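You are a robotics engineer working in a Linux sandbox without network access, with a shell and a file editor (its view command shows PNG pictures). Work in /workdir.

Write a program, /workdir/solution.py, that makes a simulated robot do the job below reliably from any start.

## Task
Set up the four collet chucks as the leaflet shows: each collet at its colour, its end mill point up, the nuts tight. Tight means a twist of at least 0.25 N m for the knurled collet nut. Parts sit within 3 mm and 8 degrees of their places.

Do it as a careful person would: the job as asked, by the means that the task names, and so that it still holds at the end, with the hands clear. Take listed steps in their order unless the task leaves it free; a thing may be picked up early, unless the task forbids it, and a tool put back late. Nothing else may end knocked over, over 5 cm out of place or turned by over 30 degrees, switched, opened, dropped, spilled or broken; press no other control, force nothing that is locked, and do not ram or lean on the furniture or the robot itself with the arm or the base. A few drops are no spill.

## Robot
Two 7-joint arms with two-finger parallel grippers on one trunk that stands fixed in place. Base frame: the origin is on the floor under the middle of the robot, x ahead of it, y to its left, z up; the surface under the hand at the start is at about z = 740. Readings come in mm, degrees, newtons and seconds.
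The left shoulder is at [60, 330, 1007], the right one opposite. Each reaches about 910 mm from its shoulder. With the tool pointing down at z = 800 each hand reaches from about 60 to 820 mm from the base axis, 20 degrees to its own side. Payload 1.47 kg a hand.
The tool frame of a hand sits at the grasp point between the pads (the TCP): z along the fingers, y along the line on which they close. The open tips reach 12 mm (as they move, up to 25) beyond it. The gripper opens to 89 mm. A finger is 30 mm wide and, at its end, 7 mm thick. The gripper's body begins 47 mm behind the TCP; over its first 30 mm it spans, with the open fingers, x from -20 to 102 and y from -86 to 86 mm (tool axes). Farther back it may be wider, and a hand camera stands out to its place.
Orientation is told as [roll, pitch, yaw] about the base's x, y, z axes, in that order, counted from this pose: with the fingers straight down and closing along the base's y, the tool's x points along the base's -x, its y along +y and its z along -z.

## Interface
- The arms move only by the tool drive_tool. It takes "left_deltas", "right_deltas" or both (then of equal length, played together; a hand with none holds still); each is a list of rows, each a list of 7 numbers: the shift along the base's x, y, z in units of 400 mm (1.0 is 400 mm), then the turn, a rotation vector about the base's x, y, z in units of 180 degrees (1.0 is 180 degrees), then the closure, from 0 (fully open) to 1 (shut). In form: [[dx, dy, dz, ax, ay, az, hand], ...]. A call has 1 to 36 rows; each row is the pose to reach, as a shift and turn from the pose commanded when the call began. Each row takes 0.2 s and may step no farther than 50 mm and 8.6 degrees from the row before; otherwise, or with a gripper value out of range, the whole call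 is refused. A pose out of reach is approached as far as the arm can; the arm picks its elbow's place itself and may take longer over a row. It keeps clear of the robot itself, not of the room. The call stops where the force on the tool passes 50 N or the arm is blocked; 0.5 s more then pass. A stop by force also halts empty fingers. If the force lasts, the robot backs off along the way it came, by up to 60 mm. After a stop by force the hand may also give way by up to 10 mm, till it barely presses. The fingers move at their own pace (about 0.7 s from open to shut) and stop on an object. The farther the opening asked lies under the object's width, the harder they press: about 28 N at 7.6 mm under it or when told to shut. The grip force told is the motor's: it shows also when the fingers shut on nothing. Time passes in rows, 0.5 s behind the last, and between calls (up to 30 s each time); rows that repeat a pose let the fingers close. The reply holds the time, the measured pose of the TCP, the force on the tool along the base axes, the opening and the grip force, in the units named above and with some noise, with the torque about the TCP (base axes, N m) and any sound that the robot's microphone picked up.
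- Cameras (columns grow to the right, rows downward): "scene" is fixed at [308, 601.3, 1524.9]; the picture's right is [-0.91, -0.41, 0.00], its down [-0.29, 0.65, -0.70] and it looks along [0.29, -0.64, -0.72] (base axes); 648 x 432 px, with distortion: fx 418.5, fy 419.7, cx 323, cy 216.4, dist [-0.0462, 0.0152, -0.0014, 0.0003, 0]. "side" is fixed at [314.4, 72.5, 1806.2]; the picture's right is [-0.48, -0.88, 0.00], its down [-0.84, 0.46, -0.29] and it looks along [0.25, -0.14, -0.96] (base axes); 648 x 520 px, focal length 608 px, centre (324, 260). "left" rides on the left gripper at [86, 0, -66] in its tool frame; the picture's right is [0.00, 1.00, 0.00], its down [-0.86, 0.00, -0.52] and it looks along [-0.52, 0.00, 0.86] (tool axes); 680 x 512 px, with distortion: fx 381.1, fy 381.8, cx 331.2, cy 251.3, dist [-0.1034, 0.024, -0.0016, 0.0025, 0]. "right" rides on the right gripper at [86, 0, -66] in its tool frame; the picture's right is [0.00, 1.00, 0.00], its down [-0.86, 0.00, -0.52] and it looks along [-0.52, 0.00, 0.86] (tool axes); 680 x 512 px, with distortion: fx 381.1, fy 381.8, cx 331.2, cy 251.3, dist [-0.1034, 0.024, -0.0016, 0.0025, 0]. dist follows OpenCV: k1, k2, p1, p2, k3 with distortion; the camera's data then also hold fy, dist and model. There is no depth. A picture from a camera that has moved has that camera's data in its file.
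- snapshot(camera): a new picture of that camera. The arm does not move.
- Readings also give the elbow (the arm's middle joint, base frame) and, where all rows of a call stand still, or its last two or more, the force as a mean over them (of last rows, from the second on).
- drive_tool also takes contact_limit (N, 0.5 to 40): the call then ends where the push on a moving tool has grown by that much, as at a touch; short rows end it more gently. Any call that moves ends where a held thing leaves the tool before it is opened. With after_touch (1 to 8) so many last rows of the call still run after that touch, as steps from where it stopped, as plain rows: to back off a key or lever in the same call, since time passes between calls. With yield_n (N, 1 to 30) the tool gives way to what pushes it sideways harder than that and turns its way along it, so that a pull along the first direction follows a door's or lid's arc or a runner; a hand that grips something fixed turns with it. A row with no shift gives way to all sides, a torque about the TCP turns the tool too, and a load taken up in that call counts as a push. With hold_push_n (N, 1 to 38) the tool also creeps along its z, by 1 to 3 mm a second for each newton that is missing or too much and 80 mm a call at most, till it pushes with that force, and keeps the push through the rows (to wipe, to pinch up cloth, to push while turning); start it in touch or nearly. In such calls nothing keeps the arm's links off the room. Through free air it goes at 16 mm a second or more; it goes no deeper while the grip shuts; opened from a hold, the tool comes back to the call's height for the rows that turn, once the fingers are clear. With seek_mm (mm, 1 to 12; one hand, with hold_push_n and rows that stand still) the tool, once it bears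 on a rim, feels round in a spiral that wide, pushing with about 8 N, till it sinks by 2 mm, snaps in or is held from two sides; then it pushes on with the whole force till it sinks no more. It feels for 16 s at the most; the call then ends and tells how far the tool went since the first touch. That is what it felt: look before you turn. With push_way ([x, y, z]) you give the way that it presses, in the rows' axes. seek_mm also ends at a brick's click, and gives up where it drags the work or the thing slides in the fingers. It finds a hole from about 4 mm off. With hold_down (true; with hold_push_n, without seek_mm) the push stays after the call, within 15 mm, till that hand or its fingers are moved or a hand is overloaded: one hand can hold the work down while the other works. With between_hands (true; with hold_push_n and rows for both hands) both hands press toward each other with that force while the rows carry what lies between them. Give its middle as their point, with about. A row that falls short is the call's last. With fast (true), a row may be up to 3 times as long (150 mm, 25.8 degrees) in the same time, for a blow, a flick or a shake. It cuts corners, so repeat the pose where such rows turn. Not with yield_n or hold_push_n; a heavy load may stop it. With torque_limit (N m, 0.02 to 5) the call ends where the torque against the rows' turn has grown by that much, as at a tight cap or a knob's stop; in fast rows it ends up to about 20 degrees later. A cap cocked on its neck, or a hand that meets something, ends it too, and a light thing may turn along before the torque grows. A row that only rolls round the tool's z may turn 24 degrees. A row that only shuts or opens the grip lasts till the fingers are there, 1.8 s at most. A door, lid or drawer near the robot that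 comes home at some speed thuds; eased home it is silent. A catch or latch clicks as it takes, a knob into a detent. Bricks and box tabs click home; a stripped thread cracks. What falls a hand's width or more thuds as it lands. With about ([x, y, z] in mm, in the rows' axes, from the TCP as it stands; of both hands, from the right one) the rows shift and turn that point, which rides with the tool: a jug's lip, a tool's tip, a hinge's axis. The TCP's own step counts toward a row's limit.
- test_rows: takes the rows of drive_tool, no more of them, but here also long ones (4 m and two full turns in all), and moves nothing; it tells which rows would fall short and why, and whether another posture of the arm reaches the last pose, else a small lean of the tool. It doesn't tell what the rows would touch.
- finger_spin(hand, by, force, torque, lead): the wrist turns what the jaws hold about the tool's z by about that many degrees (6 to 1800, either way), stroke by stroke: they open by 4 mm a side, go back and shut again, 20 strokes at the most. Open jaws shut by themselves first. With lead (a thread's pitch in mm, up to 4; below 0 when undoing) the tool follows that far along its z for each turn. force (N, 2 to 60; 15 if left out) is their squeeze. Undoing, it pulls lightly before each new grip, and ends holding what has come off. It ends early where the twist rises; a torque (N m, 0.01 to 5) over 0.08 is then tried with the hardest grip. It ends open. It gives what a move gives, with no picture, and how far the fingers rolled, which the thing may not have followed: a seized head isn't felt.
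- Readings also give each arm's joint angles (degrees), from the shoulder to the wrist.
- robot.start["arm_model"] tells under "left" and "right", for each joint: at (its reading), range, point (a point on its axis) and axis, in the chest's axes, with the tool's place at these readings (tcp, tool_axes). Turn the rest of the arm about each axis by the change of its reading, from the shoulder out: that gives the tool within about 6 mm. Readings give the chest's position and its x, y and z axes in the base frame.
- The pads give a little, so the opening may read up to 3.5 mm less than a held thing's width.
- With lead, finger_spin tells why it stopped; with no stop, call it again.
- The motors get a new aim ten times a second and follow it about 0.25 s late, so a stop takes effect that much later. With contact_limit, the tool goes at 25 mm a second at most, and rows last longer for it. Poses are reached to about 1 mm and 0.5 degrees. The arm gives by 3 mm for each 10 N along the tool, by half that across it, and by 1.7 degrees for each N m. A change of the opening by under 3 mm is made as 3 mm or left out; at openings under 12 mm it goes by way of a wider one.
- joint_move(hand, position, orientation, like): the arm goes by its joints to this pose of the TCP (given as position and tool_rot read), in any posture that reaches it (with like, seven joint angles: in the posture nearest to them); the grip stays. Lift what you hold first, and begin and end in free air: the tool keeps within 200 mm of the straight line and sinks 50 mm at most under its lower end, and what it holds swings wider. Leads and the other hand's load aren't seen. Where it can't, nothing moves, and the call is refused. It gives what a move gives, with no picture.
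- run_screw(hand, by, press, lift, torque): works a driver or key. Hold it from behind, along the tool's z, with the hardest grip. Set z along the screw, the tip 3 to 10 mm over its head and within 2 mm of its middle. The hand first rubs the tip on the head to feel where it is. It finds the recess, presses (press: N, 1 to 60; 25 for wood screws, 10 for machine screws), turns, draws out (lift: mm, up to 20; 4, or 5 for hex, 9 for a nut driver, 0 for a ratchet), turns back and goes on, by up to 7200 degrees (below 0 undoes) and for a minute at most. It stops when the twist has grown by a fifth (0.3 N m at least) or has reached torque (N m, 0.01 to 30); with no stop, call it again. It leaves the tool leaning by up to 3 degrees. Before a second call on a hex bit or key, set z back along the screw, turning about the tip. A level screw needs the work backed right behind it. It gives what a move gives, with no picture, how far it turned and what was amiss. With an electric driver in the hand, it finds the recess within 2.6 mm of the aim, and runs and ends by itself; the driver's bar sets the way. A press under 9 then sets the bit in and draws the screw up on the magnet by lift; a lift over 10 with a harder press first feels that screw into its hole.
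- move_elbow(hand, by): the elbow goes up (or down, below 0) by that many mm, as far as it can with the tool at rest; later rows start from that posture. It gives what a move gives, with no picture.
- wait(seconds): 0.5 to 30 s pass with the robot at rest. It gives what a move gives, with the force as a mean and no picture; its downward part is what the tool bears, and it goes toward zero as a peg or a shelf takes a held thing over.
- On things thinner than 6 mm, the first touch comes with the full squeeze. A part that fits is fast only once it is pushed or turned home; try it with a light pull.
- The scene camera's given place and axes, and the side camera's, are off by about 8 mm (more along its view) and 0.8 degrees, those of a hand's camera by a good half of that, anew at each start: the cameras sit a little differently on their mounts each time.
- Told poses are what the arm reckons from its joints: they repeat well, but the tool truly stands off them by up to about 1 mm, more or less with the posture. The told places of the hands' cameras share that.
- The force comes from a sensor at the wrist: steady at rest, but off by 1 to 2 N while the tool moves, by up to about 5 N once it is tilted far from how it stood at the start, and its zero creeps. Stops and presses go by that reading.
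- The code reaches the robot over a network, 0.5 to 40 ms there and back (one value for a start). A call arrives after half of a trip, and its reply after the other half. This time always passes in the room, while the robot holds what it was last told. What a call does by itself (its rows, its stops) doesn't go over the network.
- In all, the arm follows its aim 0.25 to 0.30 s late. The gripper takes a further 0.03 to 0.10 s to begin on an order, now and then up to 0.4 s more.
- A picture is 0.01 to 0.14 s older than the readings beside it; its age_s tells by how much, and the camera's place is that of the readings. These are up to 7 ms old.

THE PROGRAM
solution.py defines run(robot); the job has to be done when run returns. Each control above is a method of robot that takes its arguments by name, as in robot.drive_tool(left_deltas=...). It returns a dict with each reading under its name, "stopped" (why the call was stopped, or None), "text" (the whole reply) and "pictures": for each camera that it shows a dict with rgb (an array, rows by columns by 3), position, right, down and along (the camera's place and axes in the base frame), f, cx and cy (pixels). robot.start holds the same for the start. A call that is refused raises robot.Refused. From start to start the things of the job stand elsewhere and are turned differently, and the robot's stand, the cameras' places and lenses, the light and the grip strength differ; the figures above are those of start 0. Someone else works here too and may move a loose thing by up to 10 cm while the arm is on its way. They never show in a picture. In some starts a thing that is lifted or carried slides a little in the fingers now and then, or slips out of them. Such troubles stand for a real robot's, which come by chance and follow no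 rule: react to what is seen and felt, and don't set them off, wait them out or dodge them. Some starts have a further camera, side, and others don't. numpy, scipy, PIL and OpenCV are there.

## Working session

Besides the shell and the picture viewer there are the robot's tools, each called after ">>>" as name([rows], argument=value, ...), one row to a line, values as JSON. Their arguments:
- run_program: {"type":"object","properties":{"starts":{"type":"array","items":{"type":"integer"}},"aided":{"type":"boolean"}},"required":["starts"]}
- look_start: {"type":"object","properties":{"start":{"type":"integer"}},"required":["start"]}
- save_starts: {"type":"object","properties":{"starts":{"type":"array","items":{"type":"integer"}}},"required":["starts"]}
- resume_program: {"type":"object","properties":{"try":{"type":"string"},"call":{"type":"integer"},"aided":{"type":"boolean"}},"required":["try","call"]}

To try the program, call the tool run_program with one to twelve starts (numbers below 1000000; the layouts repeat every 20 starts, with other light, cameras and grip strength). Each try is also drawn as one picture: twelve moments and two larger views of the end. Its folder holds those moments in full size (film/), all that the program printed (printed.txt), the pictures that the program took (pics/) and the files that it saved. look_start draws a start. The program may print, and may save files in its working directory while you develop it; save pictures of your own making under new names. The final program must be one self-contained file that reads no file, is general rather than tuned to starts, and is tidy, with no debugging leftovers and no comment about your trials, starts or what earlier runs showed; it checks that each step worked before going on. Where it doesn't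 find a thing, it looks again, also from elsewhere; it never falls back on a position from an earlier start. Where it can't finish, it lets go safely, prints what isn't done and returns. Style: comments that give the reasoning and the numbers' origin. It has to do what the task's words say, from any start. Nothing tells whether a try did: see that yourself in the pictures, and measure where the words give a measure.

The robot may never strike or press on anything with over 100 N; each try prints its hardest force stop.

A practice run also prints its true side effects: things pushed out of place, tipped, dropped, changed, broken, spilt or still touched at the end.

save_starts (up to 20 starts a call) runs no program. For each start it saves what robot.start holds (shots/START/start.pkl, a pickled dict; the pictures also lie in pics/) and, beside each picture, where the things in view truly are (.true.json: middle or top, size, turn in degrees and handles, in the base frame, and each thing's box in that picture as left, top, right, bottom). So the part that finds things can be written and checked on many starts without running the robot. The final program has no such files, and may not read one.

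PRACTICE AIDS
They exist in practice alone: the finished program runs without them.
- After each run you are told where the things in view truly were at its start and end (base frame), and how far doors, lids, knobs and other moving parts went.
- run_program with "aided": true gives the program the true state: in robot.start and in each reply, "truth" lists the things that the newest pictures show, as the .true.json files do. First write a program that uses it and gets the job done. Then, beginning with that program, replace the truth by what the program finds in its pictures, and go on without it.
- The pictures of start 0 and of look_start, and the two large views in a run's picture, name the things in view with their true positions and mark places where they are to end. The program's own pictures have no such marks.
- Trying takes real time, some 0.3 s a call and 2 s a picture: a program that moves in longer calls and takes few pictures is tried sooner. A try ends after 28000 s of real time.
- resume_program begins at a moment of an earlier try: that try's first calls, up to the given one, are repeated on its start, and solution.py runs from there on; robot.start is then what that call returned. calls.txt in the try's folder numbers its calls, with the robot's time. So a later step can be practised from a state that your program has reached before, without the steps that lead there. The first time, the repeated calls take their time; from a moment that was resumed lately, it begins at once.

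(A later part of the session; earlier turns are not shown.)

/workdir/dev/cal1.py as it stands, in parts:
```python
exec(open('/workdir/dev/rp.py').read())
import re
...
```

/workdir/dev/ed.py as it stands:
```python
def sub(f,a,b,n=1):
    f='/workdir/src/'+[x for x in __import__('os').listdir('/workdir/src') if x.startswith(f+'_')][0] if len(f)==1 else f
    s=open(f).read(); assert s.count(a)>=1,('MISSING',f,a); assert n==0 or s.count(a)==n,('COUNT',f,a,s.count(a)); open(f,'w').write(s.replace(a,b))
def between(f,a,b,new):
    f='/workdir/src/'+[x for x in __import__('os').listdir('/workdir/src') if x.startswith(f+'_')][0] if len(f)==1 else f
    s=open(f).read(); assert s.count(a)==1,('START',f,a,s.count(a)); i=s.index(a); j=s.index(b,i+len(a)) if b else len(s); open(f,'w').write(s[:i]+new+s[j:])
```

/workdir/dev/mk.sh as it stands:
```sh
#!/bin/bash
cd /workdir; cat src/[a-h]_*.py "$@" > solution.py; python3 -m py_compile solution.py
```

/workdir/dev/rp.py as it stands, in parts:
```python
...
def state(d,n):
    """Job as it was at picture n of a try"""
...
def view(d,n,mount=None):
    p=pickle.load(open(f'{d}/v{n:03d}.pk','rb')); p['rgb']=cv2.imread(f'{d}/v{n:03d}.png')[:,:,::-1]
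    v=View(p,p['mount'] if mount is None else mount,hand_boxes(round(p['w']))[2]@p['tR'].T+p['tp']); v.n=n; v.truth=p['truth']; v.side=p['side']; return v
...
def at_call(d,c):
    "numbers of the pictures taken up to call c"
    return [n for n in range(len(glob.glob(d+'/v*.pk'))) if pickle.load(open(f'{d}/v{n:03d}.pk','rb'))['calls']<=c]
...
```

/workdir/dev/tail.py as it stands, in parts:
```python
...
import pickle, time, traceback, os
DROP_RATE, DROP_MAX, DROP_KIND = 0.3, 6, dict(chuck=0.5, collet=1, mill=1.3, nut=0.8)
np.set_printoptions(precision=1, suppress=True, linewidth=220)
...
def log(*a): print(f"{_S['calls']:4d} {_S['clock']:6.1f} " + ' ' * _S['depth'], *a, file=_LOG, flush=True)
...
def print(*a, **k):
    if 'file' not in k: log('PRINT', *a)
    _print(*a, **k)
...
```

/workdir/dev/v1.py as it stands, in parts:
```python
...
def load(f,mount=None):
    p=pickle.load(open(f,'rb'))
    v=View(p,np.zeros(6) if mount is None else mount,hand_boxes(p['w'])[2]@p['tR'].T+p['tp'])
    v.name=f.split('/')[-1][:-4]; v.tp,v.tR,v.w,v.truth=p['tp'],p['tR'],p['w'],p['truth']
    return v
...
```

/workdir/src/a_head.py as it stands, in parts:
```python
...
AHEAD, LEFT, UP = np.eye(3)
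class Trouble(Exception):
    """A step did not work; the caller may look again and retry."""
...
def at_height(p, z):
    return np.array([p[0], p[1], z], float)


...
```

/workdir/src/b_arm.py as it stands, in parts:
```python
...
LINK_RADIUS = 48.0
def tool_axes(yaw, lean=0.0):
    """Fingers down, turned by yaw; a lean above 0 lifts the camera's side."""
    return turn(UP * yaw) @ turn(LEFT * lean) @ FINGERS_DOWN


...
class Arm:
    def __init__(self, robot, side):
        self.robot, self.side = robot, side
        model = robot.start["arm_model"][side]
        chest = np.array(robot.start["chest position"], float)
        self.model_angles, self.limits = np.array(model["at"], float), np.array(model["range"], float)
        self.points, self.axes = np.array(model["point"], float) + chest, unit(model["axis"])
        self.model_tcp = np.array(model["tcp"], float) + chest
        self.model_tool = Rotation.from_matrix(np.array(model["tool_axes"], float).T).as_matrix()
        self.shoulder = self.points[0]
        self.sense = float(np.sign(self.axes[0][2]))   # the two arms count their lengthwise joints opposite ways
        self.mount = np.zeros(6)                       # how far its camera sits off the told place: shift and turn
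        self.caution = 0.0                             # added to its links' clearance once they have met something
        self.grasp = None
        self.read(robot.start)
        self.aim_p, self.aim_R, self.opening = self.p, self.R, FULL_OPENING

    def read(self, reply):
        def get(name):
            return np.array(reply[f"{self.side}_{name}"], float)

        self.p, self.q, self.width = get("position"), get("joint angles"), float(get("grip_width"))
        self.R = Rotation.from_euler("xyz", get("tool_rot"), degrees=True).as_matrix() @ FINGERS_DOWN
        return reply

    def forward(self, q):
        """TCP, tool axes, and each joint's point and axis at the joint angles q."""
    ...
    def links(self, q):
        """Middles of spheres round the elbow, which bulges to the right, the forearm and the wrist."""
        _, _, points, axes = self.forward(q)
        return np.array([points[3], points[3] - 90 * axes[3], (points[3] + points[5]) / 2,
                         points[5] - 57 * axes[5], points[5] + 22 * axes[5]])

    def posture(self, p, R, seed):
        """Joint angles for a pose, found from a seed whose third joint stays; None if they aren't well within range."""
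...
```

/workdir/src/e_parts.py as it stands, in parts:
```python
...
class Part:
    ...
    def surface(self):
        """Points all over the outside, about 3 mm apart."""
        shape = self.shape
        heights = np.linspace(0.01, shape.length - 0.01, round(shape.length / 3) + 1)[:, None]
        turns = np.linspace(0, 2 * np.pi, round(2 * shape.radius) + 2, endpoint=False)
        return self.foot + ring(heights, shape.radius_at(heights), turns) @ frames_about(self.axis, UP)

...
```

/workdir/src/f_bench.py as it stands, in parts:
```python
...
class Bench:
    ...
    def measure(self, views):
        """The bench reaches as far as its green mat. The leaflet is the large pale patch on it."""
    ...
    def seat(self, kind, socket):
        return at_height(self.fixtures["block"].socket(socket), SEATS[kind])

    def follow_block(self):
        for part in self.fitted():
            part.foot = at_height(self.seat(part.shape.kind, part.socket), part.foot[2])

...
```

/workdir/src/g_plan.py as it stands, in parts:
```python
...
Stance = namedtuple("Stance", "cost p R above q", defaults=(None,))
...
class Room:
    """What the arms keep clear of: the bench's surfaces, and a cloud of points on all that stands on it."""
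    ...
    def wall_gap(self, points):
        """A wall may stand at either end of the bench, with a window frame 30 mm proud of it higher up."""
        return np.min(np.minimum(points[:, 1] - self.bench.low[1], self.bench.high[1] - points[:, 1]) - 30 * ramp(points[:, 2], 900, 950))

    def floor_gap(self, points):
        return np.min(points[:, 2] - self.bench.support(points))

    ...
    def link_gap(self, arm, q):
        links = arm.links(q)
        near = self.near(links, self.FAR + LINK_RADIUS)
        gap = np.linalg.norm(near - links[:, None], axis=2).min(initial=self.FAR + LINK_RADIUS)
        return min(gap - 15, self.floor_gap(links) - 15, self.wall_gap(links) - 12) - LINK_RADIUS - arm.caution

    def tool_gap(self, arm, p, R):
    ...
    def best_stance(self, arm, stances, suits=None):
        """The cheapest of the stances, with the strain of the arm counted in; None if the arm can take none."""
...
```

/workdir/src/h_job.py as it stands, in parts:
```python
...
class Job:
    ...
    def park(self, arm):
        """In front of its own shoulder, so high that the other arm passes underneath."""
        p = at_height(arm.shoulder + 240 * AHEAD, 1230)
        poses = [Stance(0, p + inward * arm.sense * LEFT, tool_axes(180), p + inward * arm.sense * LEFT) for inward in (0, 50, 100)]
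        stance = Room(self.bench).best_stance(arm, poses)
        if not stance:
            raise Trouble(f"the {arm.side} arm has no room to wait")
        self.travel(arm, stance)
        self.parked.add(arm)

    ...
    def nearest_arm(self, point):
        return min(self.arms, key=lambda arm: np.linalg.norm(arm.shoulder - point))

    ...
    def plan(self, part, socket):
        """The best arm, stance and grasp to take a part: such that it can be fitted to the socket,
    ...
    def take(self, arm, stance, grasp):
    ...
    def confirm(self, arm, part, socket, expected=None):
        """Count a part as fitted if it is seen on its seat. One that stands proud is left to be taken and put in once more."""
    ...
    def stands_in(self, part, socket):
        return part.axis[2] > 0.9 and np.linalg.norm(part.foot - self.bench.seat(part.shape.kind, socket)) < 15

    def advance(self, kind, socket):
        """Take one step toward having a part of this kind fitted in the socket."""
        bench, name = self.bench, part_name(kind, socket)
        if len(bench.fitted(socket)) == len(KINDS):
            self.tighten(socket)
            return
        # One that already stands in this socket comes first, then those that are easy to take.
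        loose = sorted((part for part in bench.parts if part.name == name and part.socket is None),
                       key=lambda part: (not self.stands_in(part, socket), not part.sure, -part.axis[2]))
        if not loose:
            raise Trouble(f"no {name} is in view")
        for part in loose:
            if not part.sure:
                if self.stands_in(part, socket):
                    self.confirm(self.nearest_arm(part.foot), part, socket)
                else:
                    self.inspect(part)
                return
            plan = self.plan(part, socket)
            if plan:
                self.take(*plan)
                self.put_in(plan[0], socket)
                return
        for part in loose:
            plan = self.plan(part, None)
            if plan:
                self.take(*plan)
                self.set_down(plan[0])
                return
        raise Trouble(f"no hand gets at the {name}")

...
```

View /workdir/dev/v.png

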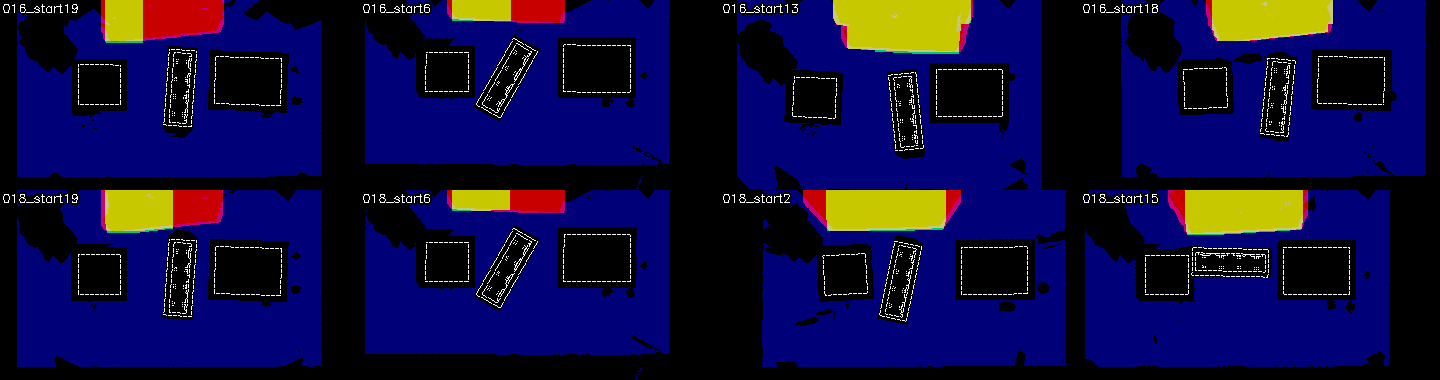

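```bash
cd /workdir && grep -n "PRINT\|DROP" runs/018_start12/log.txt | sed 's/  */ /g' | cut -c1-170 | head -60
```

```text
101: 157 255.1 PRINT chuck for the blue socket: the right hand didn't arrive: out of reach; looking again
105: 159 256.9 PRINT chuck for the blue socket: the right hand didn't arrive: out of reach; looking again
108: 160 256.9 PRINT chuck for the blue socket: it found no way there; nothing moved; looking again
112: 162 259.4 PRINT chuck for the blue socket: the right hand didn't arrive: out of reach; looking again
116: 164 261.2 PRINT chuck for the blue socket: the right hand didn't arrive: out of reach; looking again
120: 166 262.9 PRINT chuck for the blue socket: the right hand didn't arrive: out of reach; looking again
124: 168 264.7 PRINT chuck for the blue socket: the right hand didn't arrive: out of reach; looking again
128: 170 266.6 PRINT chuck for the blue socket: the right hand didn't arrive: out of reach; looking again
132: 172 268.4 PRINT collet for the red socket: the right hand didn't arrive: out of reach; looking again
192: 276 422.8 PRINT collet for the green socket: the part slipped out of the left hand; looking again
211: 331 502.4 PRINT collet for the green socket: the part slipped out of the left hand; looking again
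248: 416 628.0 DROP <red mill [ 697. -264.9 814.4] t0 s0.00>
249: 418 630.8 PRINT mill for the red socket: dropped on purpose; looking again
284: 487 728.0 DROP <yellow mill [ 696.8 -128. 817.1] t0 s0.00>
285: 489 730.2 PRINT mill for the yellow socket: dropped on purpose; looking again
320: 558 821.3 DROP <green mill [681.4 -48.9 918.8] t1 s0.00>
321: 560 823.4 PRINT mill for the green socket: dropped on purpose; looking again
338: 615 904.1 PRINT mill for the green socket: no hand gets at the green mill; looking again
460: 806 1433.4 PRINT chuck for the blue socket: the left hand didn't arrive: out of reach; looking again
480: 865 1519.9 PRINT chuck for the blue socket: the left hand didn't arrive: out of reach; looking again
516: 955 1665.3 DROP <chuck [690.4 108.3 897.4] t0 s0.00>
517: 957 1667.3 PRINT chuck for the blue socket: dropped on purpose; looking again
578:1066 1842.4 DROP <blue mill [ 697.1 -196.6 827.5] t0 s0.00>
579:1068 1844.5 PRINT mill for the blue socket: dropped on purpose; looking again
593:1120 1917.3 PRINT mill for the blue socket: no blue mill is in view; looking again
609:1178 2000.3 PRINT mill for the blue socket: no hand gets at the blue mill; looking again
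627:1242 2103.6 PRINT mill for the blue socket: the blue mill isn't where it was; looking again
643:1292 2175.4 PRINT mill for the blue socket: the blue mill isn't where it was; looking again
659:1342 2245.7 PRINT mill for the blue socket: the blue mill isn't where it was; looking again
674:1401 2324.1 PRINT mill for the blue socket: the left hand found 0.0 mm in place of 12.0; looking again
689:1455 2398.2 PRINT mill for the blue socket: the blue mill isn't where it was; looking again
691:1458 2403.0 PRINT The red chuck is set up.
692:1458 2403.0 PRINT The yellow chuck is set up.
693:1458 2403.0 PRINT The green chuck is set up.
694:1458 2403.0 PRINT The blue chuck is NOT DONE, from its mill on.
```

```bash
cd /workdir && sed -n '88,108p;452,462p;474,481p' runs/018_start12/log.txt | sed 's/  */ /g' | cut -c1-260; sed -n '152,162p' runs/018_start12/calls.txt | cut -c1-250
```

```text
 133 216.7 inspect <chuck [506.8 314.5 763. ] t90 s0.40>
 141 230.1 take_stock = None <nut [ 553.1 -285.4 767. ] t0 s0.84> <yellow collet [ 769.9 -370. 757. ] t0 s0.83> <nut [ 569.8 -210.5 767. ] t0 s0.82> <nut [ 511.4 -363.5 751. ] t0 s0.79> <chuck [505.9 315.2 763. ] t90 s0.47> | weakest 0.51 missing {} 
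 141 230.1 advance chuck 3
 141 230.1 plan <chuck [505.9 315.2 763. ] t90 s0.47!> 3
 141 230.1 = (right [c2.7 [461.6 303. 776.4] z[ 7 2 -7] q[ 63 50 0 78 -63 36 -84]] G(chuck foot[-59.8 0. 78.8] ax[ 40.5 0. -40.5] o52)) cpu2.2
 141 230.1 take right [c2.7 [461.6 303. 776.4] z[ 7 2 -7] q[ 63 50 0 78 -63 36 -84]] G(chuck foot[-59.8 0. 78.8] ax[ 40.5 0. -40.5] o52)
 141 230.1 park left
 147 242.2 lastlook 0.40 [ 0.4 -1.3 0. ] err[ 0.2 -1.1 0. ] T90
 150 247.0 close_on = None w31.6 off[-0.6 0.2 0.6] 
 152 249.6 put_in right 3
 154 251.0 REFUSED joint_move it found no way there; nothing moved {'hand': 'right', 'position': [np.float64(676.9464775148704), np.float64(110.46524254713069), np.float64(1004.448106175008)], 'orientation': [np.float64(-0.019498601479337935), np.float64(44.90
 156 252.5 REFUSED joint_move it found no way there; nothing moved {'hand': 'right', 'position': [np.float64(676.9464775148704), np.float64(110.46524254713069), np.float64(1004.448106175008)], 'orientation': [np.float64(-0.019498601479337935), np.float64(44.90
 157 255.1 ODD {'right hand out of reach, approached as far as the arm can': 'row 3 (row 3: the arm would meet the other arm; short by 8.0 mm and 0.0 degrees)'}
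 157 255.1 PRINT chuck for the blue socket: the right hand didn't arrive: out of reach; looking again
 157 255.1 set_down right
 158 255.1 REFUSED joint_move it found no way there; nothing moved {'hand': 'right', 'position': [np.float64(426.4606439198559), np.float64(175.26336037383373), np.float64(955.9507274597995)], 'orientation': [np.float64(35.68357302916371), np.float64(23.257392
 159 256.9 ODD {'right hand out of reach, approached as far as the arm can': 'row 1 (row 1: the arm would meet the other arm; short by 27.0 mm and 0.0 degrees)'}
 159 256.9 PRINT chuck for the blue socket: the right hand didn't arrive: out of reach; looking again
 159 256.9 set_down right
 160 256.9 REFUSED joint_move it found no way there; nothing moved {'hand': 'right', 'position': [np.float64(431.84486298534733), np.float64(191.62285084549524), np.float64(956.6545977058132)], 'orientation': [np.float64(37.29000863815358), np.float64(16.71976
 160 256.9 PRINT chuck for the blue socket: it found no way there; nothing moved; looking again
 796 1413.9 advance chuck 3
 796 1413.9 plan <chuck [314.8 -86.8 763. ] t90 s0.50!> 3
 796 1413.9 = (left [c1.4 [ 274.3 -108.5 776.4] z[ 6 3 -7] q[ 81 26 0 112 -46 68 -42]] G(chuck foot[-59.8 -0. 78.8] ax[ 40.5 0. -40.5] o52)) cpu4.7
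 796 1413.9 take left [c1.4 [ 274.3 -108.5 776.4] z[ 6 3 -7] q[ 81 26 0 112 -46 68 -42]] G(chuck foot[-59.8 -0. 78.8] ax[ 40.5 0. -40.5] o52)
 796 1413.9 park right
 800 1424.9 REFUSED joint_move it found no way there; nothing moved {'hand': 'left', 'position': [np.float64(273.9753760184152), np.float64(-107.83403215423112), np.float64(851.2540560990954)], 'orientation': [np.float64(0.03208480246317992), np.float64(-44.95
 802 1426.2 REFUSED joint_move it found no way there; nothing moved {'hand': 'left', 'position': [np.float64(274.2584181934642), np.float64(-108.43252917027918), np.float64(906.4127387947614)], 'orientation': [np.float64(-0.009058693346740783), np.float64(-44.
 806 1433.4 ODD {'left hand out of reach, approached as far as the arm can': 'row 1 (row 1: the arm would meet the other arm; short by 9.0 mm and 0.0 degrees)'}
 806 1433.4 PRINT chuck for the blue socket: the left hand didn't arrive: out of reach; looking again
 806 1433.4 survey 0
 815 1442.3 posture off [ 19. 0. -19. -0. 1. -0. -1.] [ -9. 1. 0. 131. -0. 18. 0.]
 855 1497.7 = (left [c3.3 [ 274.5 -108.6 771.9] z[ 6 3 -7] q[ 81 27 0 112 -46 68 138]] G(chuck foot[63. -0. 75.6] ax[-40.5 0. -40.5] o52)) cpu7.8
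 855 1497.7 take left [c3.3 [ 274.5 -108.6 771.9] z[ 6 3 -7] q[ 81 27 0 112 -46 68 138]] G(chuck foot[63. -0. 75.6] ax[-40.5 0. -40.5] o52)
 855 1497.7 park right
 859 1512.4 REFUSED joint_move it found no way there; nothing moved {'hand': 'left', 'position': [np.float64(274.40641632105724), np.float64(-108.52585103359309), np.float64(821.7810673414915)], 'orientation': [np.float64(0.008948311494441771), np.float64(44.9
 861 1513.6 REFUSED joint_move it found no way there; nothing moved {'hand': 'left', 'position': [np.float64(274.4766989641971), np.float64(-108.52537809665944), np.float64(901.8495793724126)], 'orientation': [np.float64(0.009836854082897698), np.float64(44.99
 865 1519.9 ODD {'left hand out of reach, approached as far as the arm can': 'row 1 (row 1: the arm would meet the other arm; short by 15.0 mm and 0.0 degrees)'}
 865 1519.9 PRINT chuck for the blue socket: the left hand didn't arrive: out of reach; looking again
 865 1519.9 survey 25
152 249.6 s drive_tool
153 251.0 s drive_tool
154 252.5 s drive_tool
155 255.1 s drive_tool
156 256.9 s drive_tool
157 259.4 s drive_tool
158 261.2 s drive_tool
159 262.9 s drive_tool
160 264.7 s drive_tool
161 266.6 s drive_tool
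162 268.4 s drive_tool
```

```bash
cd /workdir && cat > dev/t2.py <<'E'
exec(open('/workdir/dev/rp.py').read())
import re
d='runs/018_start12'; n=at_call(d,148)[-1]; J,B,a,p=state(d,n); L,R_=J.arms
def parkq(arm):
    p = at_height(arm.shoulder + 240 * AHEAD, 1230); return Room(B).best_stance(arm,[Stance(0,p,tool_axes(180),p)]).q
def skel(arm,q):
    p,R,pts,ax=arm.forward(q); return np.array([pts[0],pts[3],pts[5],pts[6],p-100*R[:,2],p])
def dense(S): return np.vstack([np.linspace(a,b,12) for a,b in zip(S,S[1:])])
for arm in J.arms: print(parkq(arm),skel(arm,parkq(arm)).round())
def rep(arm,pos,R,seed,tag):
    q=arm.posture(np.array(pos,float),R,np.array(seed,float)); o=J.arms[arm is L]; A=dense(skel(arm,q)); O=dense(skel(o,parkq(o))); D=np.linalg.norm(A[:,None]-O,axis=2); i,j=np.unravel_index(D.argmin(),D.shape)
    print(tag,q.round(),'dist',D.min().round(),i/12,j/12,A[i],O[j])
q=np.array([63,50,0,78,-63,36,-84.]); Rr=R_.forward(q)[1]
for pos,t in (([461,303,826],'above'),([461,303,880],'ref'),([426,175,956],'goal refused'),([440,250,1000],'?')): rep(R_,pos,Rr,q,t)
q=np.array([81,26,0,112,-46,68,-42.]); Rr=L.forward(q)[1]
for pos,t in (([274,-108,826],'above'),([274,-108,851],'ref'),([274,-108,906],'ref')): rep(L,pos,Rr,q,t)
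E
python3 dev/t2.py; grep -h "REFUSED" runs/01[3-8]*/log.txt | wc -l;  grep -c "REFUSED" runs/01[68]*/log.txt | tr '\n' ' '; grep -h "would meet" runs/01[3-8]*/log.txt | sed 's/.*(row [0-9]*: //; s/;.*//' | sort | uniq -c
```

```text
[  0.01 -34.99   0.   103.09  -0.01 111.89   0.01] [[  60.  330. 1007.]
 [ -65.  330. 1277.]
 [ 224.  330. 1477.]
 [ 300.  330. 1380.]
 [ 300.  330. 1330.]
 [ 300.  330. 1230.]]
[  0.   -34.98   0.   103.09  -0.   111.89  -0.  ] [[  60. -330. 1007.]
 [ -65. -330. 1277.]
 [ 224. -330. 1477.]
 [ 300. -330. 1380.]
 [ 300. -330. 1330.]
 [ 300. -330. 1230.]]
above [ 63.  50.   0.  78. -63.  36. -84.] dist 267.0 1.9166666666666667 4.916666666666667 [ 317.73  186.03 1006.15] [ 299.94  329.9  1229.94]
ref [ 64.  45.   0.  78. -58.  39. -90.] dist 228.0 2.0833333333333335 4.916666666666667 [ 316.57  192.46 1048.27] [ 299.94  329.9  1229.94]
goal refused [ 60.  15.   0. 112. -62.  35. -87.] dist 249.0 2.9166666666666665 4.916666666666667 [ 323.89  147.44 1062.1 ] [ 299.94  329.9  1229.94]
? [ 64.  25.   0.  92. -51.  43. -98.] dist 168.0 2.9166666666666665 4.916666666666667 [ 337.89  222.43 1106.1 ] [ 299.94  329.9  1229.94]
above [ 81.  26.   0. 112. -46.  68. -41.] dist 213.0 2.4166666666666665 0.0 [ 153.78 -139.91  991.35] [  60.  -330.1 1006.9]
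ref [ 81.  23.   0. 112. -45.  70. -44.] dist 212.0 2.5833333333333335 0.0 [ 161.84 -144.87  995.99] [  60.  -330.1 1006.9]
ref [ 82.  18.   0. 111. -43.  75. -48.] dist 211.0 2.9166666666666665 0.0 [ 180.65 -157.33 1012.24] [  60.  -330.1 1006.9]
84
runs/016_start11/log.txt:3 runs/016_start12/log.txt:56 runs/016_start13/log.txt:0 runs/016_start18/log.txt:0 runs/016_start19/log.txt:0 runs/016_start4/log.txt:0 runs/016_start6/log.txt:0 runs/016_start7/log.txt:0 runs/018_start10/log.txt:0 runs/018_start12/log.txt:16 runs/018_start15/log.txt:0 runs/018_start18/log.txt:2 runs/018_start19/log.txt:0 runs/018_start2/log.txt:7 runs/018_start4/log.txt:0 runs/018_start6/log.txt:0      12 the arm would meet the other arm
```

```bash
cd /workdir && cat > dev/t4.py <<'E'
exec(open('/workdir/dev/t2.py').read().split("for arm in J.arms: print")[0])
def dist(arm,q):
    o=J.arms[arm is L]; A=dense(skel(arm,q)); O=dense(skel(o,PQ[o])); D=np.linalg.norm(A[:,None]-O,axis=2); i,j=np.unravel_index(D.argmin(),D.shape); return round(D.min()),round(i/12,1),round(j/12,1)
PQ={a:parkq(a) for a in J.arms}
for f in sorted(glob.glob('runs/01[68]*/log.txt')):
    seen=set()
    for l in open(f):
        if 'REFUSED joint_move' in l:
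            k=eval(l[l.index("{'hand'"):]); arm=J.arms[k['hand']=='right']; key=tuple(np.round(np.array(k['position'])/20))
            if key not in seen: print(f[5:-8],l.split()[0],k['hand'],np.round(k['position']),np.round(k['like']),dist(arm,np.array(k['like'])))
            seen.add(key)
D=[]
for f in glob.glob('runs/018*/v*.pk'):
    p=pickle.load(open(f,'rb')); D.append((*dist(J.arms[p['side']=='right'],p['q']),f[5:]))
print(sorted(D)[:14])
E
python3 dev/t4.py | sed 's/  */ /g; s/\. / /g'
```

```text
016_start11 1057 right [ 663 -190 949.] [ 3 23 0 98 44 56 -134.] (649, np.float64(1.2), np.float64(4.9))
016_start11 1058 right [ 663 -191 973.] [ 27 24 -30 95 54 66 -137.] (617, np.float64(1.1), np.float64(4.8))
016_start12 146 right [462 303 828.] [ 63 50 0 78 -65 36 -83.] (268, np.float64(1.9), np.float64(4.9))
016_start12 148 right [462 303 878.] [ 84 48 -30 82 -31 27 -102.] (242, np.float64(2.2), np.float64(4.9))
016_start12 158 right [592 184 910.] [ 55 44 -15 71 3 45 -86.] (309, np.float64(1.9), np.float64(4.9))
016_start12 160 right [374 175 872.] [ 74 17 -15 129 5 -2 -58.] (327, np.float64(2.9), np.float64(4.9))
016_start12 161 right [373 164 865.] [ 57 16 0 130 -2 -0 -51.] (337, np.float64(2.9), np.float64(4.9))
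016_start12 207 right [357 -76 878.] [ 27 -11 30 173 32 -27 -6.] (503, np.float64(3.3), np.float64(0.0))
018_start12 154 right [ 677 110 1004.] [ 42 38 0 71 -46 47 73.] (336, np.float64(1.9), np.float64(4.9))
018_start12 158 right [426 175 956.] [ 86 14 -29 121 46 7 -94.] (297, np.float64(2.9), np.float64(4.9))
018_start12 160 right [432 192 957.] [ 88 18 -32 117 41 10 -98.] (282, np.float64(2.9), np.float64(4.9))
018_start12 174 right [360 -75 929.] [ 66 -18 0 161 86 -25 -58.] (464, np.float64(1.9), np.float64(0.1))
018_start12 177 right [360 -75 959.] [ 65 -20 0 152 109 -25 -85.] (454, np.float64(1.9), np.float64(0.2))
018_start12 800 left [ 274 -108 851.] [ 81 24 0 112 -45 70 -45.] (211, np.float64(2.6), np.float64(0.0))
018_start12 802 left [ 274 -108 906.] [ 82 18 0 110 -43 76 -49.] (210, np.float64(2.9), np.float64(0.0))
018_start12 859 left [ 274 -109 822.] [ 81 27 0 112 -46 68 138.] (211, np.float64(2.3), np.float64(0.0))
018_start18 1354 right [541 26 930.] [ 33 12 1 119 36 24 34.] (448, np.float64(2.2), np.float64(4.9))
018_start18 1415 right [578 -4 953.] [ 32 11 0 119 12 19 50.] (462, np.float64(2.4), np.float64(4.9))
018_start2 380 right [ 465 212 1027.] [ 67 35 0 70 -46 75 -86.] (133, np.float64(2.5), np.float64(4.9))
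018_start2 382 right [465 212 977.] [ 66 36 0 75 -48 70 -81.] (158, np.float64(2.2), np.float64(4.9))
018_start2 387 right [ 326 126 1132.] [ 62 28 26 63 -52 117 -61.] (143, np.float64(2.9), np.float64(4.8))
018_start2 389 right [ 354 190 1081.] [ 84 25 -27 69 0 85 -108.] (136, np.float64(2.9), np.float64(4.9))
018_start2 549 right [370 177 909.] [ 74 42 0 73 -40 89 -55.] (174, np.float64(1.9), np.float64(4.9))
018_start2 2048 right [364 178 886.] [ 74 42 0 77 -41 85 -53.] (195, np.float64(1.9), np.float64(4.9))
[(181, np.float64(1.9), np.float64(4.9), '018_start2/v287.pk'), (183, np.float64(1.9), np.float64(4.9), '018_start2/v224.pk'), (183, np.float64(1.9), np.float64(4.9), '018_start2/v245.pk'), (189, np.float64(1.9), np.float64(4.9), '018_start2/v201.pk'), (192, np.float64(1.9), np.float64(4.9), '018_start2/v482.pk'), (196, np.float64(1.9), np.float64(4.9), '018_start2/v533.pk'), (197, np.float64(1.9), np.float64(4.9), '018_start2/v459.pk'), (198, np.float64(1.9), np.float64(4.9), '018_start2/v386.pk'), (200, np.float64(1.9), np.float64(4.9), '018_start2/v266.pk'), (201, np.float64(1.9), np.float64(4.9), '018_start2/v150.pk'), (202, np.float64(1.9), np.float64(0.0), '018_start2/v408.pk'), (204, np.float64(1.9), np.float64(0.0), '018_start2/v107.pk'), (204, np.float64(1.9), np.float64(4.9), '018_start2/v505.pk'), (206, np.float64(1.9), np.float64(0.0), '018_start2/v129.pk')]
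```

```bash
cd /workdir && grep -B2 -h -H "slipped out\|didn't stay" runs/01[3-8]*/log.txt | grep "left the tool\|slipped\|stay" | sed 's/  */ /g; s/runs.//; s/.log.txt//; s/F \[.*w / w /' | cut -c1-170; for d in runs/01[3-8]*; do echo -n "${d#runs/}:$(grep -c 'close_on' $d/log.txt 2>/dev/null) "; done
```

```text
016_start11- 285 425.6 drive_tool {} [697.4, -413.5, 846.0]  w the measured one 
016_start11- 285 425.6 ODD {"right joints allow a turn about the tool's z of": [270.0, -120.0], 'stopped in row 4 (right hand)': 'the held thing left the tool; the comman
016_start11: 285 425.6 PRINT mill for the red socket: the part slipped out of the right hand; looking again
016_start11- 696 976.5 drive_tool {} [571.5, -276.0, 842.2]  w the measured one 
016_start11- 696 976.5 ODD {"right joints allow a turn about the tool's z of": [270.0, -150.0], 'stopped in row 1 (right hand)': 'the held thing left the tool; the comman
016_start11: 696 976.5 PRINT nut for the yellow socket: the part slipped out of the right hand; looking again
016_start11- 745 1037.7 joint_move {} [588.0, -227.5, 912.4]  w the measured one 
016_start11- 745 1037.7 ODD {'stopped (right hand)': 'the held thing left the tool; the commanded pose is now the measured one'}
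016_start11: 745 1037.7 PRINT nut for the yellow socket: the part slipped out of the right hand; looking again
016_start7- 211 334.4 drive_tool {} [637.3, -228.7, 833.2]  w the measured one 
016_start7- 211 334.4 ODD {"right joints allow a turn about the tool's z of": [270.0, -140.0], 'stopped in row 4 (right hand)': 'the held thing left the tool; the command
016_start7: 211 334.4 PRINT collet for the green socket: the part slipped out of the right hand; looking again
016_start7- 655 960.0 joint_move {} [609.5, -128.0, 949.1]  w the measured one 
016_start7- 655 960.0 ODD {'heard': 'thud', 'stopped (right hand)': 'the held thing left the tool; the commanded pose is now the measured one'}
016_start7: 655 960.0 PRINT mill for the blue socket: the part slipped out of the right hand; looking again
018_start12- 276 422.8 drive_tool {} [635.8, -124.7, 836.1]  w the measured one 
018_start12: 276 422.8 PRINT collet for the green socket: the part slipped out of the left hand; looking again
018_start12- 331 502.4 drive_tool {} [635.6, -125.8, 860.3]  w the measured one 
018_start12: 331 502.4 PRINT collet for the green socket: the part slipped out of the left hand; looking again
013_start21: 013_start24: 013_start27: 013_start31: 013_start34: 013_start42: 013_start53: 013_start66: 013_start75: 013_start97: 014_start1:0 014_start3:0 015_start1:20 015_start3:21 016_start11:24 016_start12:12 016_start13:20 016_start18:17 016_start19:27 016_start4:22 016_start6:25 016_start7:15 017_start7: 018_start10:27 018_start12:26 018_start15:26 018_start18:31 018_start19:24 018_start2:38 018_start4:25 018_start6:25 
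```

```bash
cd /workdir && python3 - <<'E'
exec(open('dev/ed.py').read())
sub('b','''        self.shoulder = self.points[0]
''','''        self.shoulder = self.points[0]
        self.rest = at_height(self.shoulder + 240 * AHEAD, 1320)   # where its hand waits: so high that the other arm passes underneath
''')
sub('g','''        return min(gap - 15, self.floor_gap(links) - 15, self.wall_gap(links) - 12) - LINK_RADIUS - arm.caution
''','''        # The robot refuses to bring a link within some 220 mm of the other shoulder or the waiting hand.
        other = np.linalg.norm(np.array([arm.shoulder, arm.rest]) * [1, -1, 1] - links[:, None], axis=2).min()
        return min(gap - 15, self.floor_gap(links) - 15, self.wall_gap(links) - 12, other - 180) - LINK_RADIUS - arm.caution
''')
sub('h','''        """In front of its own shoulder, so high that the other arm passes underneath."""
        p = at_height(arm.shoulder + 240 * AHEAD, 1230)
        poses = [Stance(0, p + inward * arm.sense * LEFT, tool_axes(180), p + inward * arm.sense * LEFT) for inward in (0, 50, 100)]
        stance = Room(self.bench).best_stance(arm, poses)
''','''        places = [arm.rest + inward * arm.sense * LEFT for inward in (0, 50, 100)]
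        stance = Room(self.bench).best_stance(arm, [Stance(0, p, tool_axes(180), p) for p in places])
''')
between('h','''        # One that already stands in this socket comes first, then''','''        for part in loose:
            if not part.sure:''','''        loose = [part for part in bench.parts if part.socket is None]
        # Whatever is in the socket or on it comes first, then those that are easy to take.
        loose = [part for part in loose if bench.blocks(part, kind, socket)] or [part for part in loose if part.name == name]
        if not loose:
            raise Trouble(f"no {name} is in view")
        loose.sort(key=lambda part: (not part.sure, -part.axis[2]))
''')
sub('h','''                if self.stands_in(part, socket):
                    self.confirm(self.nearest_arm(part.foot), part, socket)''','''                if part.name == name and self.stands_in(part, socket):
                    self.confirm(self.nearest_arm(part.foot), part, socket)''')
sub('h','''            plan = self.plan(part, socket)
            if plan:''','''            plan = part.name == name and self.plan(part, socket)
            if plan:''')
sub('h','''        raise Trouble(f"no hand gets at the {name}")''','''        raise Trouble(f"no hand gets at the {loose[0].name}")''')
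sub('f','''    def follow_block(self):''','''    def blocks(self, part, kind, socket):
        """Whether a loose part is in the way of fitting one of this kind."""
        offsets = part.surface() - self.seat(kind, socket)
        return np.any((np.hypot(*offsets.T[:2]) < 16) & (offsets[:, 2] > 0))

    def follow_block(self):''')
E
cat > dev/t2.py <<'E'
exec(open('/workdir/dev/rp.py').read())
for d in ('runs/018_start12','runs/018_start2','runs/016_start4'):
    J,B,a,p=state(d,40)
    for arm in J.arms:
        s=Room(B).best_stance(arm,[Stance(0,arm.rest,tool_axes(180),arm.rest)]); print(s and (s.cost,s.q,arm.forward(s.q)[2][[3,5]].round()))
E
python3 dev/t2.py; cat dev/t1.py
```

```text
(np.float64(0.748748829040885), array([  0.01, -22.32,   0.  ,  75.2 ,  -0.01, 127.09,   0.01]), array([[  -3.,  330., 1298.],
       [ 224.,  330., 1566.]]))
(np.float64(2.7868902743379085), array([-102.38,  -42.25,   30.  ,   70.53,   33.87,  142.62,  -51.18]), array([[ 121., -176., 1254.],
       [ 252., -271., 1566.]]))
(np.float64(0.6786866288810115), array([  0.02, -22.31,   0.  ,  75.21,  -0.  , 127.08,   0.02]), array([[  -3.,  330., 1298.],
       [ 224.,  330., 1566.]]))
(np.float64(0.4014721811350268), array([ -0.03, -22.34,   0.  ,  75.22,   0.  , 127.09,  -0.02]), array([[  -3., -330., 1298.],
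       [ 224., -330., 1566.]]))
(np.float64(0.5621277968052333), array([ -0.01, -22.33,   0.  ,  75.23,   0.  , 127.09,  -0.02]), array([[  -3.,  330., 1298.],
       [ 224.,  330., 1566.]]))
(np.float64(2.3037143774871263), array([ -0.03, -22.3 ,   0.  ,  75.18,   0.  , 127.11,  -0.02]), array([[  -3., -330., 1298.],
       [ 224., -330., 1566.]]))
exec(open('dev/rp.py').read())
# all plans of a layout, from the state after the first survey
for d in sys.argv[1:]:
    N=len(glob.glob(d+'/v*.pk'))
    n=next(n for n in range(N) if len(pickle.load(open(f'{d}/v{n:03d}.pk','rb'))['parts'])>=15)
    J,B,a,p=state(d,n); out=[]; t=time.time()
    room=Room(B); blk=B.fixtures['block']
    if stretch(blk,blk.pose,J.arms)>COMFORT:
        G=room.block_goals(J.arms,blk.pose); print('stretch',stretch(blk,blk.pose,J.arms),G[0]-blk.pose,stretch(blk,G[0],J.arms),[bool(room.block_hold(x,G[0])) for x in J.arms]); blk.pose=G[0]
    for kind in KINDS:
        for k in range(4):
            P=[p for p in B.parts if p.name==part_name(kind,k) and p.socket is None]
            if not P: out.append('absent'); continue
            p=max(P,key=lambda p:p.axis[2]); pl=J.plan(p,k); how=''
            if not pl: pl=J.plan(p,None); how='RE:'
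            out.append(f"{how}{pl[0].side[0]}{pl[1].cost:.0f}/{pl[2].lean():.0f}" if pl else f'NONE{p.middle().round()}')
            p.socket=k; p.foot=B.seat(kind,k); p.axis=UP
        out.append('|')
    print(d[5:],*out,round(time.time()-t),flush=True)
```

```bash
cd /workdir && python3 - <<'E'
import re
s=open('dev/t1.py').read()
s=s.replace("J,B,a,p=state(d,n); out=[]; t=time.time()","J,B,a,p=state(d,n); out=[]; t=time.time(); B.measure([view(d,k,J.arms[0].mount*0) for k in range(22)])")
open('dev/t1.py','w').write(s)
E
(python3 dev/t1.py runs/018_start{2,12,18,15} > /tmp/a.txt 2>&1 &  python3 dev/t1.py runs/016_start{11,7,4} runs/018_start6 > /tmp/b.txt 2>&1; wait); cat /tmp/a.txt /tmp/b.txt
```

```text
stretch 704.6899647439506 [-38.11 -22.     0.  ] 660.8296869996451 [True, True]
018_start2 l0/0 l0/0 l0/0 r2/0 | r1/0 r5/15 r0/0 r1/0 | r1/0 r0/0 r0/0 r0/0 | r1/0 r2/0 r1/0 r5/0 | 18
018_start12 l0/0 l0/0 l0/0 r4/45 | r1/0 r4/15 l3/15 r6/30 | r1/0 r1/0 r1/15 r2/30 | r2/0 r2/0 l3/15 r5/30 | 33
018_start18 l0/0 l0/0 l0/0 r9/60 | r0/0 r0/0 r0/0 r0/0 | r0/0 r0/0 r0/0 r0/0 | r1/0 r2/0 r1/0 r5/0 | 19
018_start15 l0/15 l0/0 l0/0 l0/0 | r4/15 r8/15 l2/15 l8/30 | r1/15 r1/15 r2/30 l4/30 | l3/15 l3/0 r5/30 l3/15 | 56
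016_start11 l0/0 l1/15 l1/15 r1/15 | r0/0 r3/15 r0/0 r0/0 | r0/0 r0/0 r0/0 r1/15 | r2/0 r1/0 r2/0 RE:r3/135 | 22
016_start7 l0/0 l0/0 l0/0 l0/0 | r4/15 r3/15 r0/0 r0/0 | r1/15 r1/15 r0/0 r0/0 | l6/15 r1/0 r7/0 r2/15 | 35
016_start4 l0/0 l0/0 l0/0 l0/0 | l5/30 r5/15 r0/0 r1/0 | r3/30 r1/15 r2/0 r1/0 | l2/0 r4/15 r4/0 RE:r2/135 | 37
stretch 722.8059917747923 [-41.35  15.05   0.  ] 678.8064384568878 [True, True]
018_start6 l0/0 l0/0 l0/0 l0/0 | r3/15 r7/15 r3/15 r3/15 | r1/15 r1/15 r1/15 r2/30 | r4/15 l3/15 l5/15 r5/30 | 48
```

```bash
cd /workdir && sed -i 's/^DROP_RATE, DROP_MAX, DROP_KIND = 0.3/DROP_RATE, DROP_MAX, DROP_KIND = 0.0/' dev/tail.py && dev/mk.sh dev/tail.py && rm -rf runs/*/pics && grep -h END runs/016*/log.txt runs/018*/log.txt | sed 's/  */ /g'; free -g | head -2
```

```text
1145 1903.2 END real 2181 cpu 178 MB 342 pictures 350
 406 744.5 END real 827 cpu 74 MB 350 pictures 87
 438 1068.0 END real 1465 cpu 57 MB 356 pictures 100
 743 1330.3 END real 1606 cpu 151 MB 344 pictures 229
 708 1420.3 END real 1804 cpu 117 MB 351 pictures 185
 562 1191.6 END real 1609 cpu 91 MB 348 pictures 130
 580 1191.4 END real 1409 cpu 149 MB 337 pictures 123
1088 1727.5 END real 1769 cpu 194 MB 349 pictures 359
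 853 1649.9 END real 2271 cpu 205 MB 343 pictures 224
1458 2403.0 END real 2773 cpu 335 MB 353 pictures 426
2668 3999.5 END real 4011 cpu 580 MB 358 pictures 873
1440 2571.9 END real 3261 cpu 323 MB 358 pictures 434
1445 2343.2 END real 2695 cpu 340 MB 354 pictures 474
2153 4819.3 END real 6381 cpu 2921 MB 352 pictures 559
 770 1474.3 END real 2039 cpu 134 MB 350 pictures 190
3811 5765.9 END real 5701 cpu 996 MB 350 pictures 1249
               total        used        free      shared  buff/cache   available
Mem:               3           0           3           0           0           3
```

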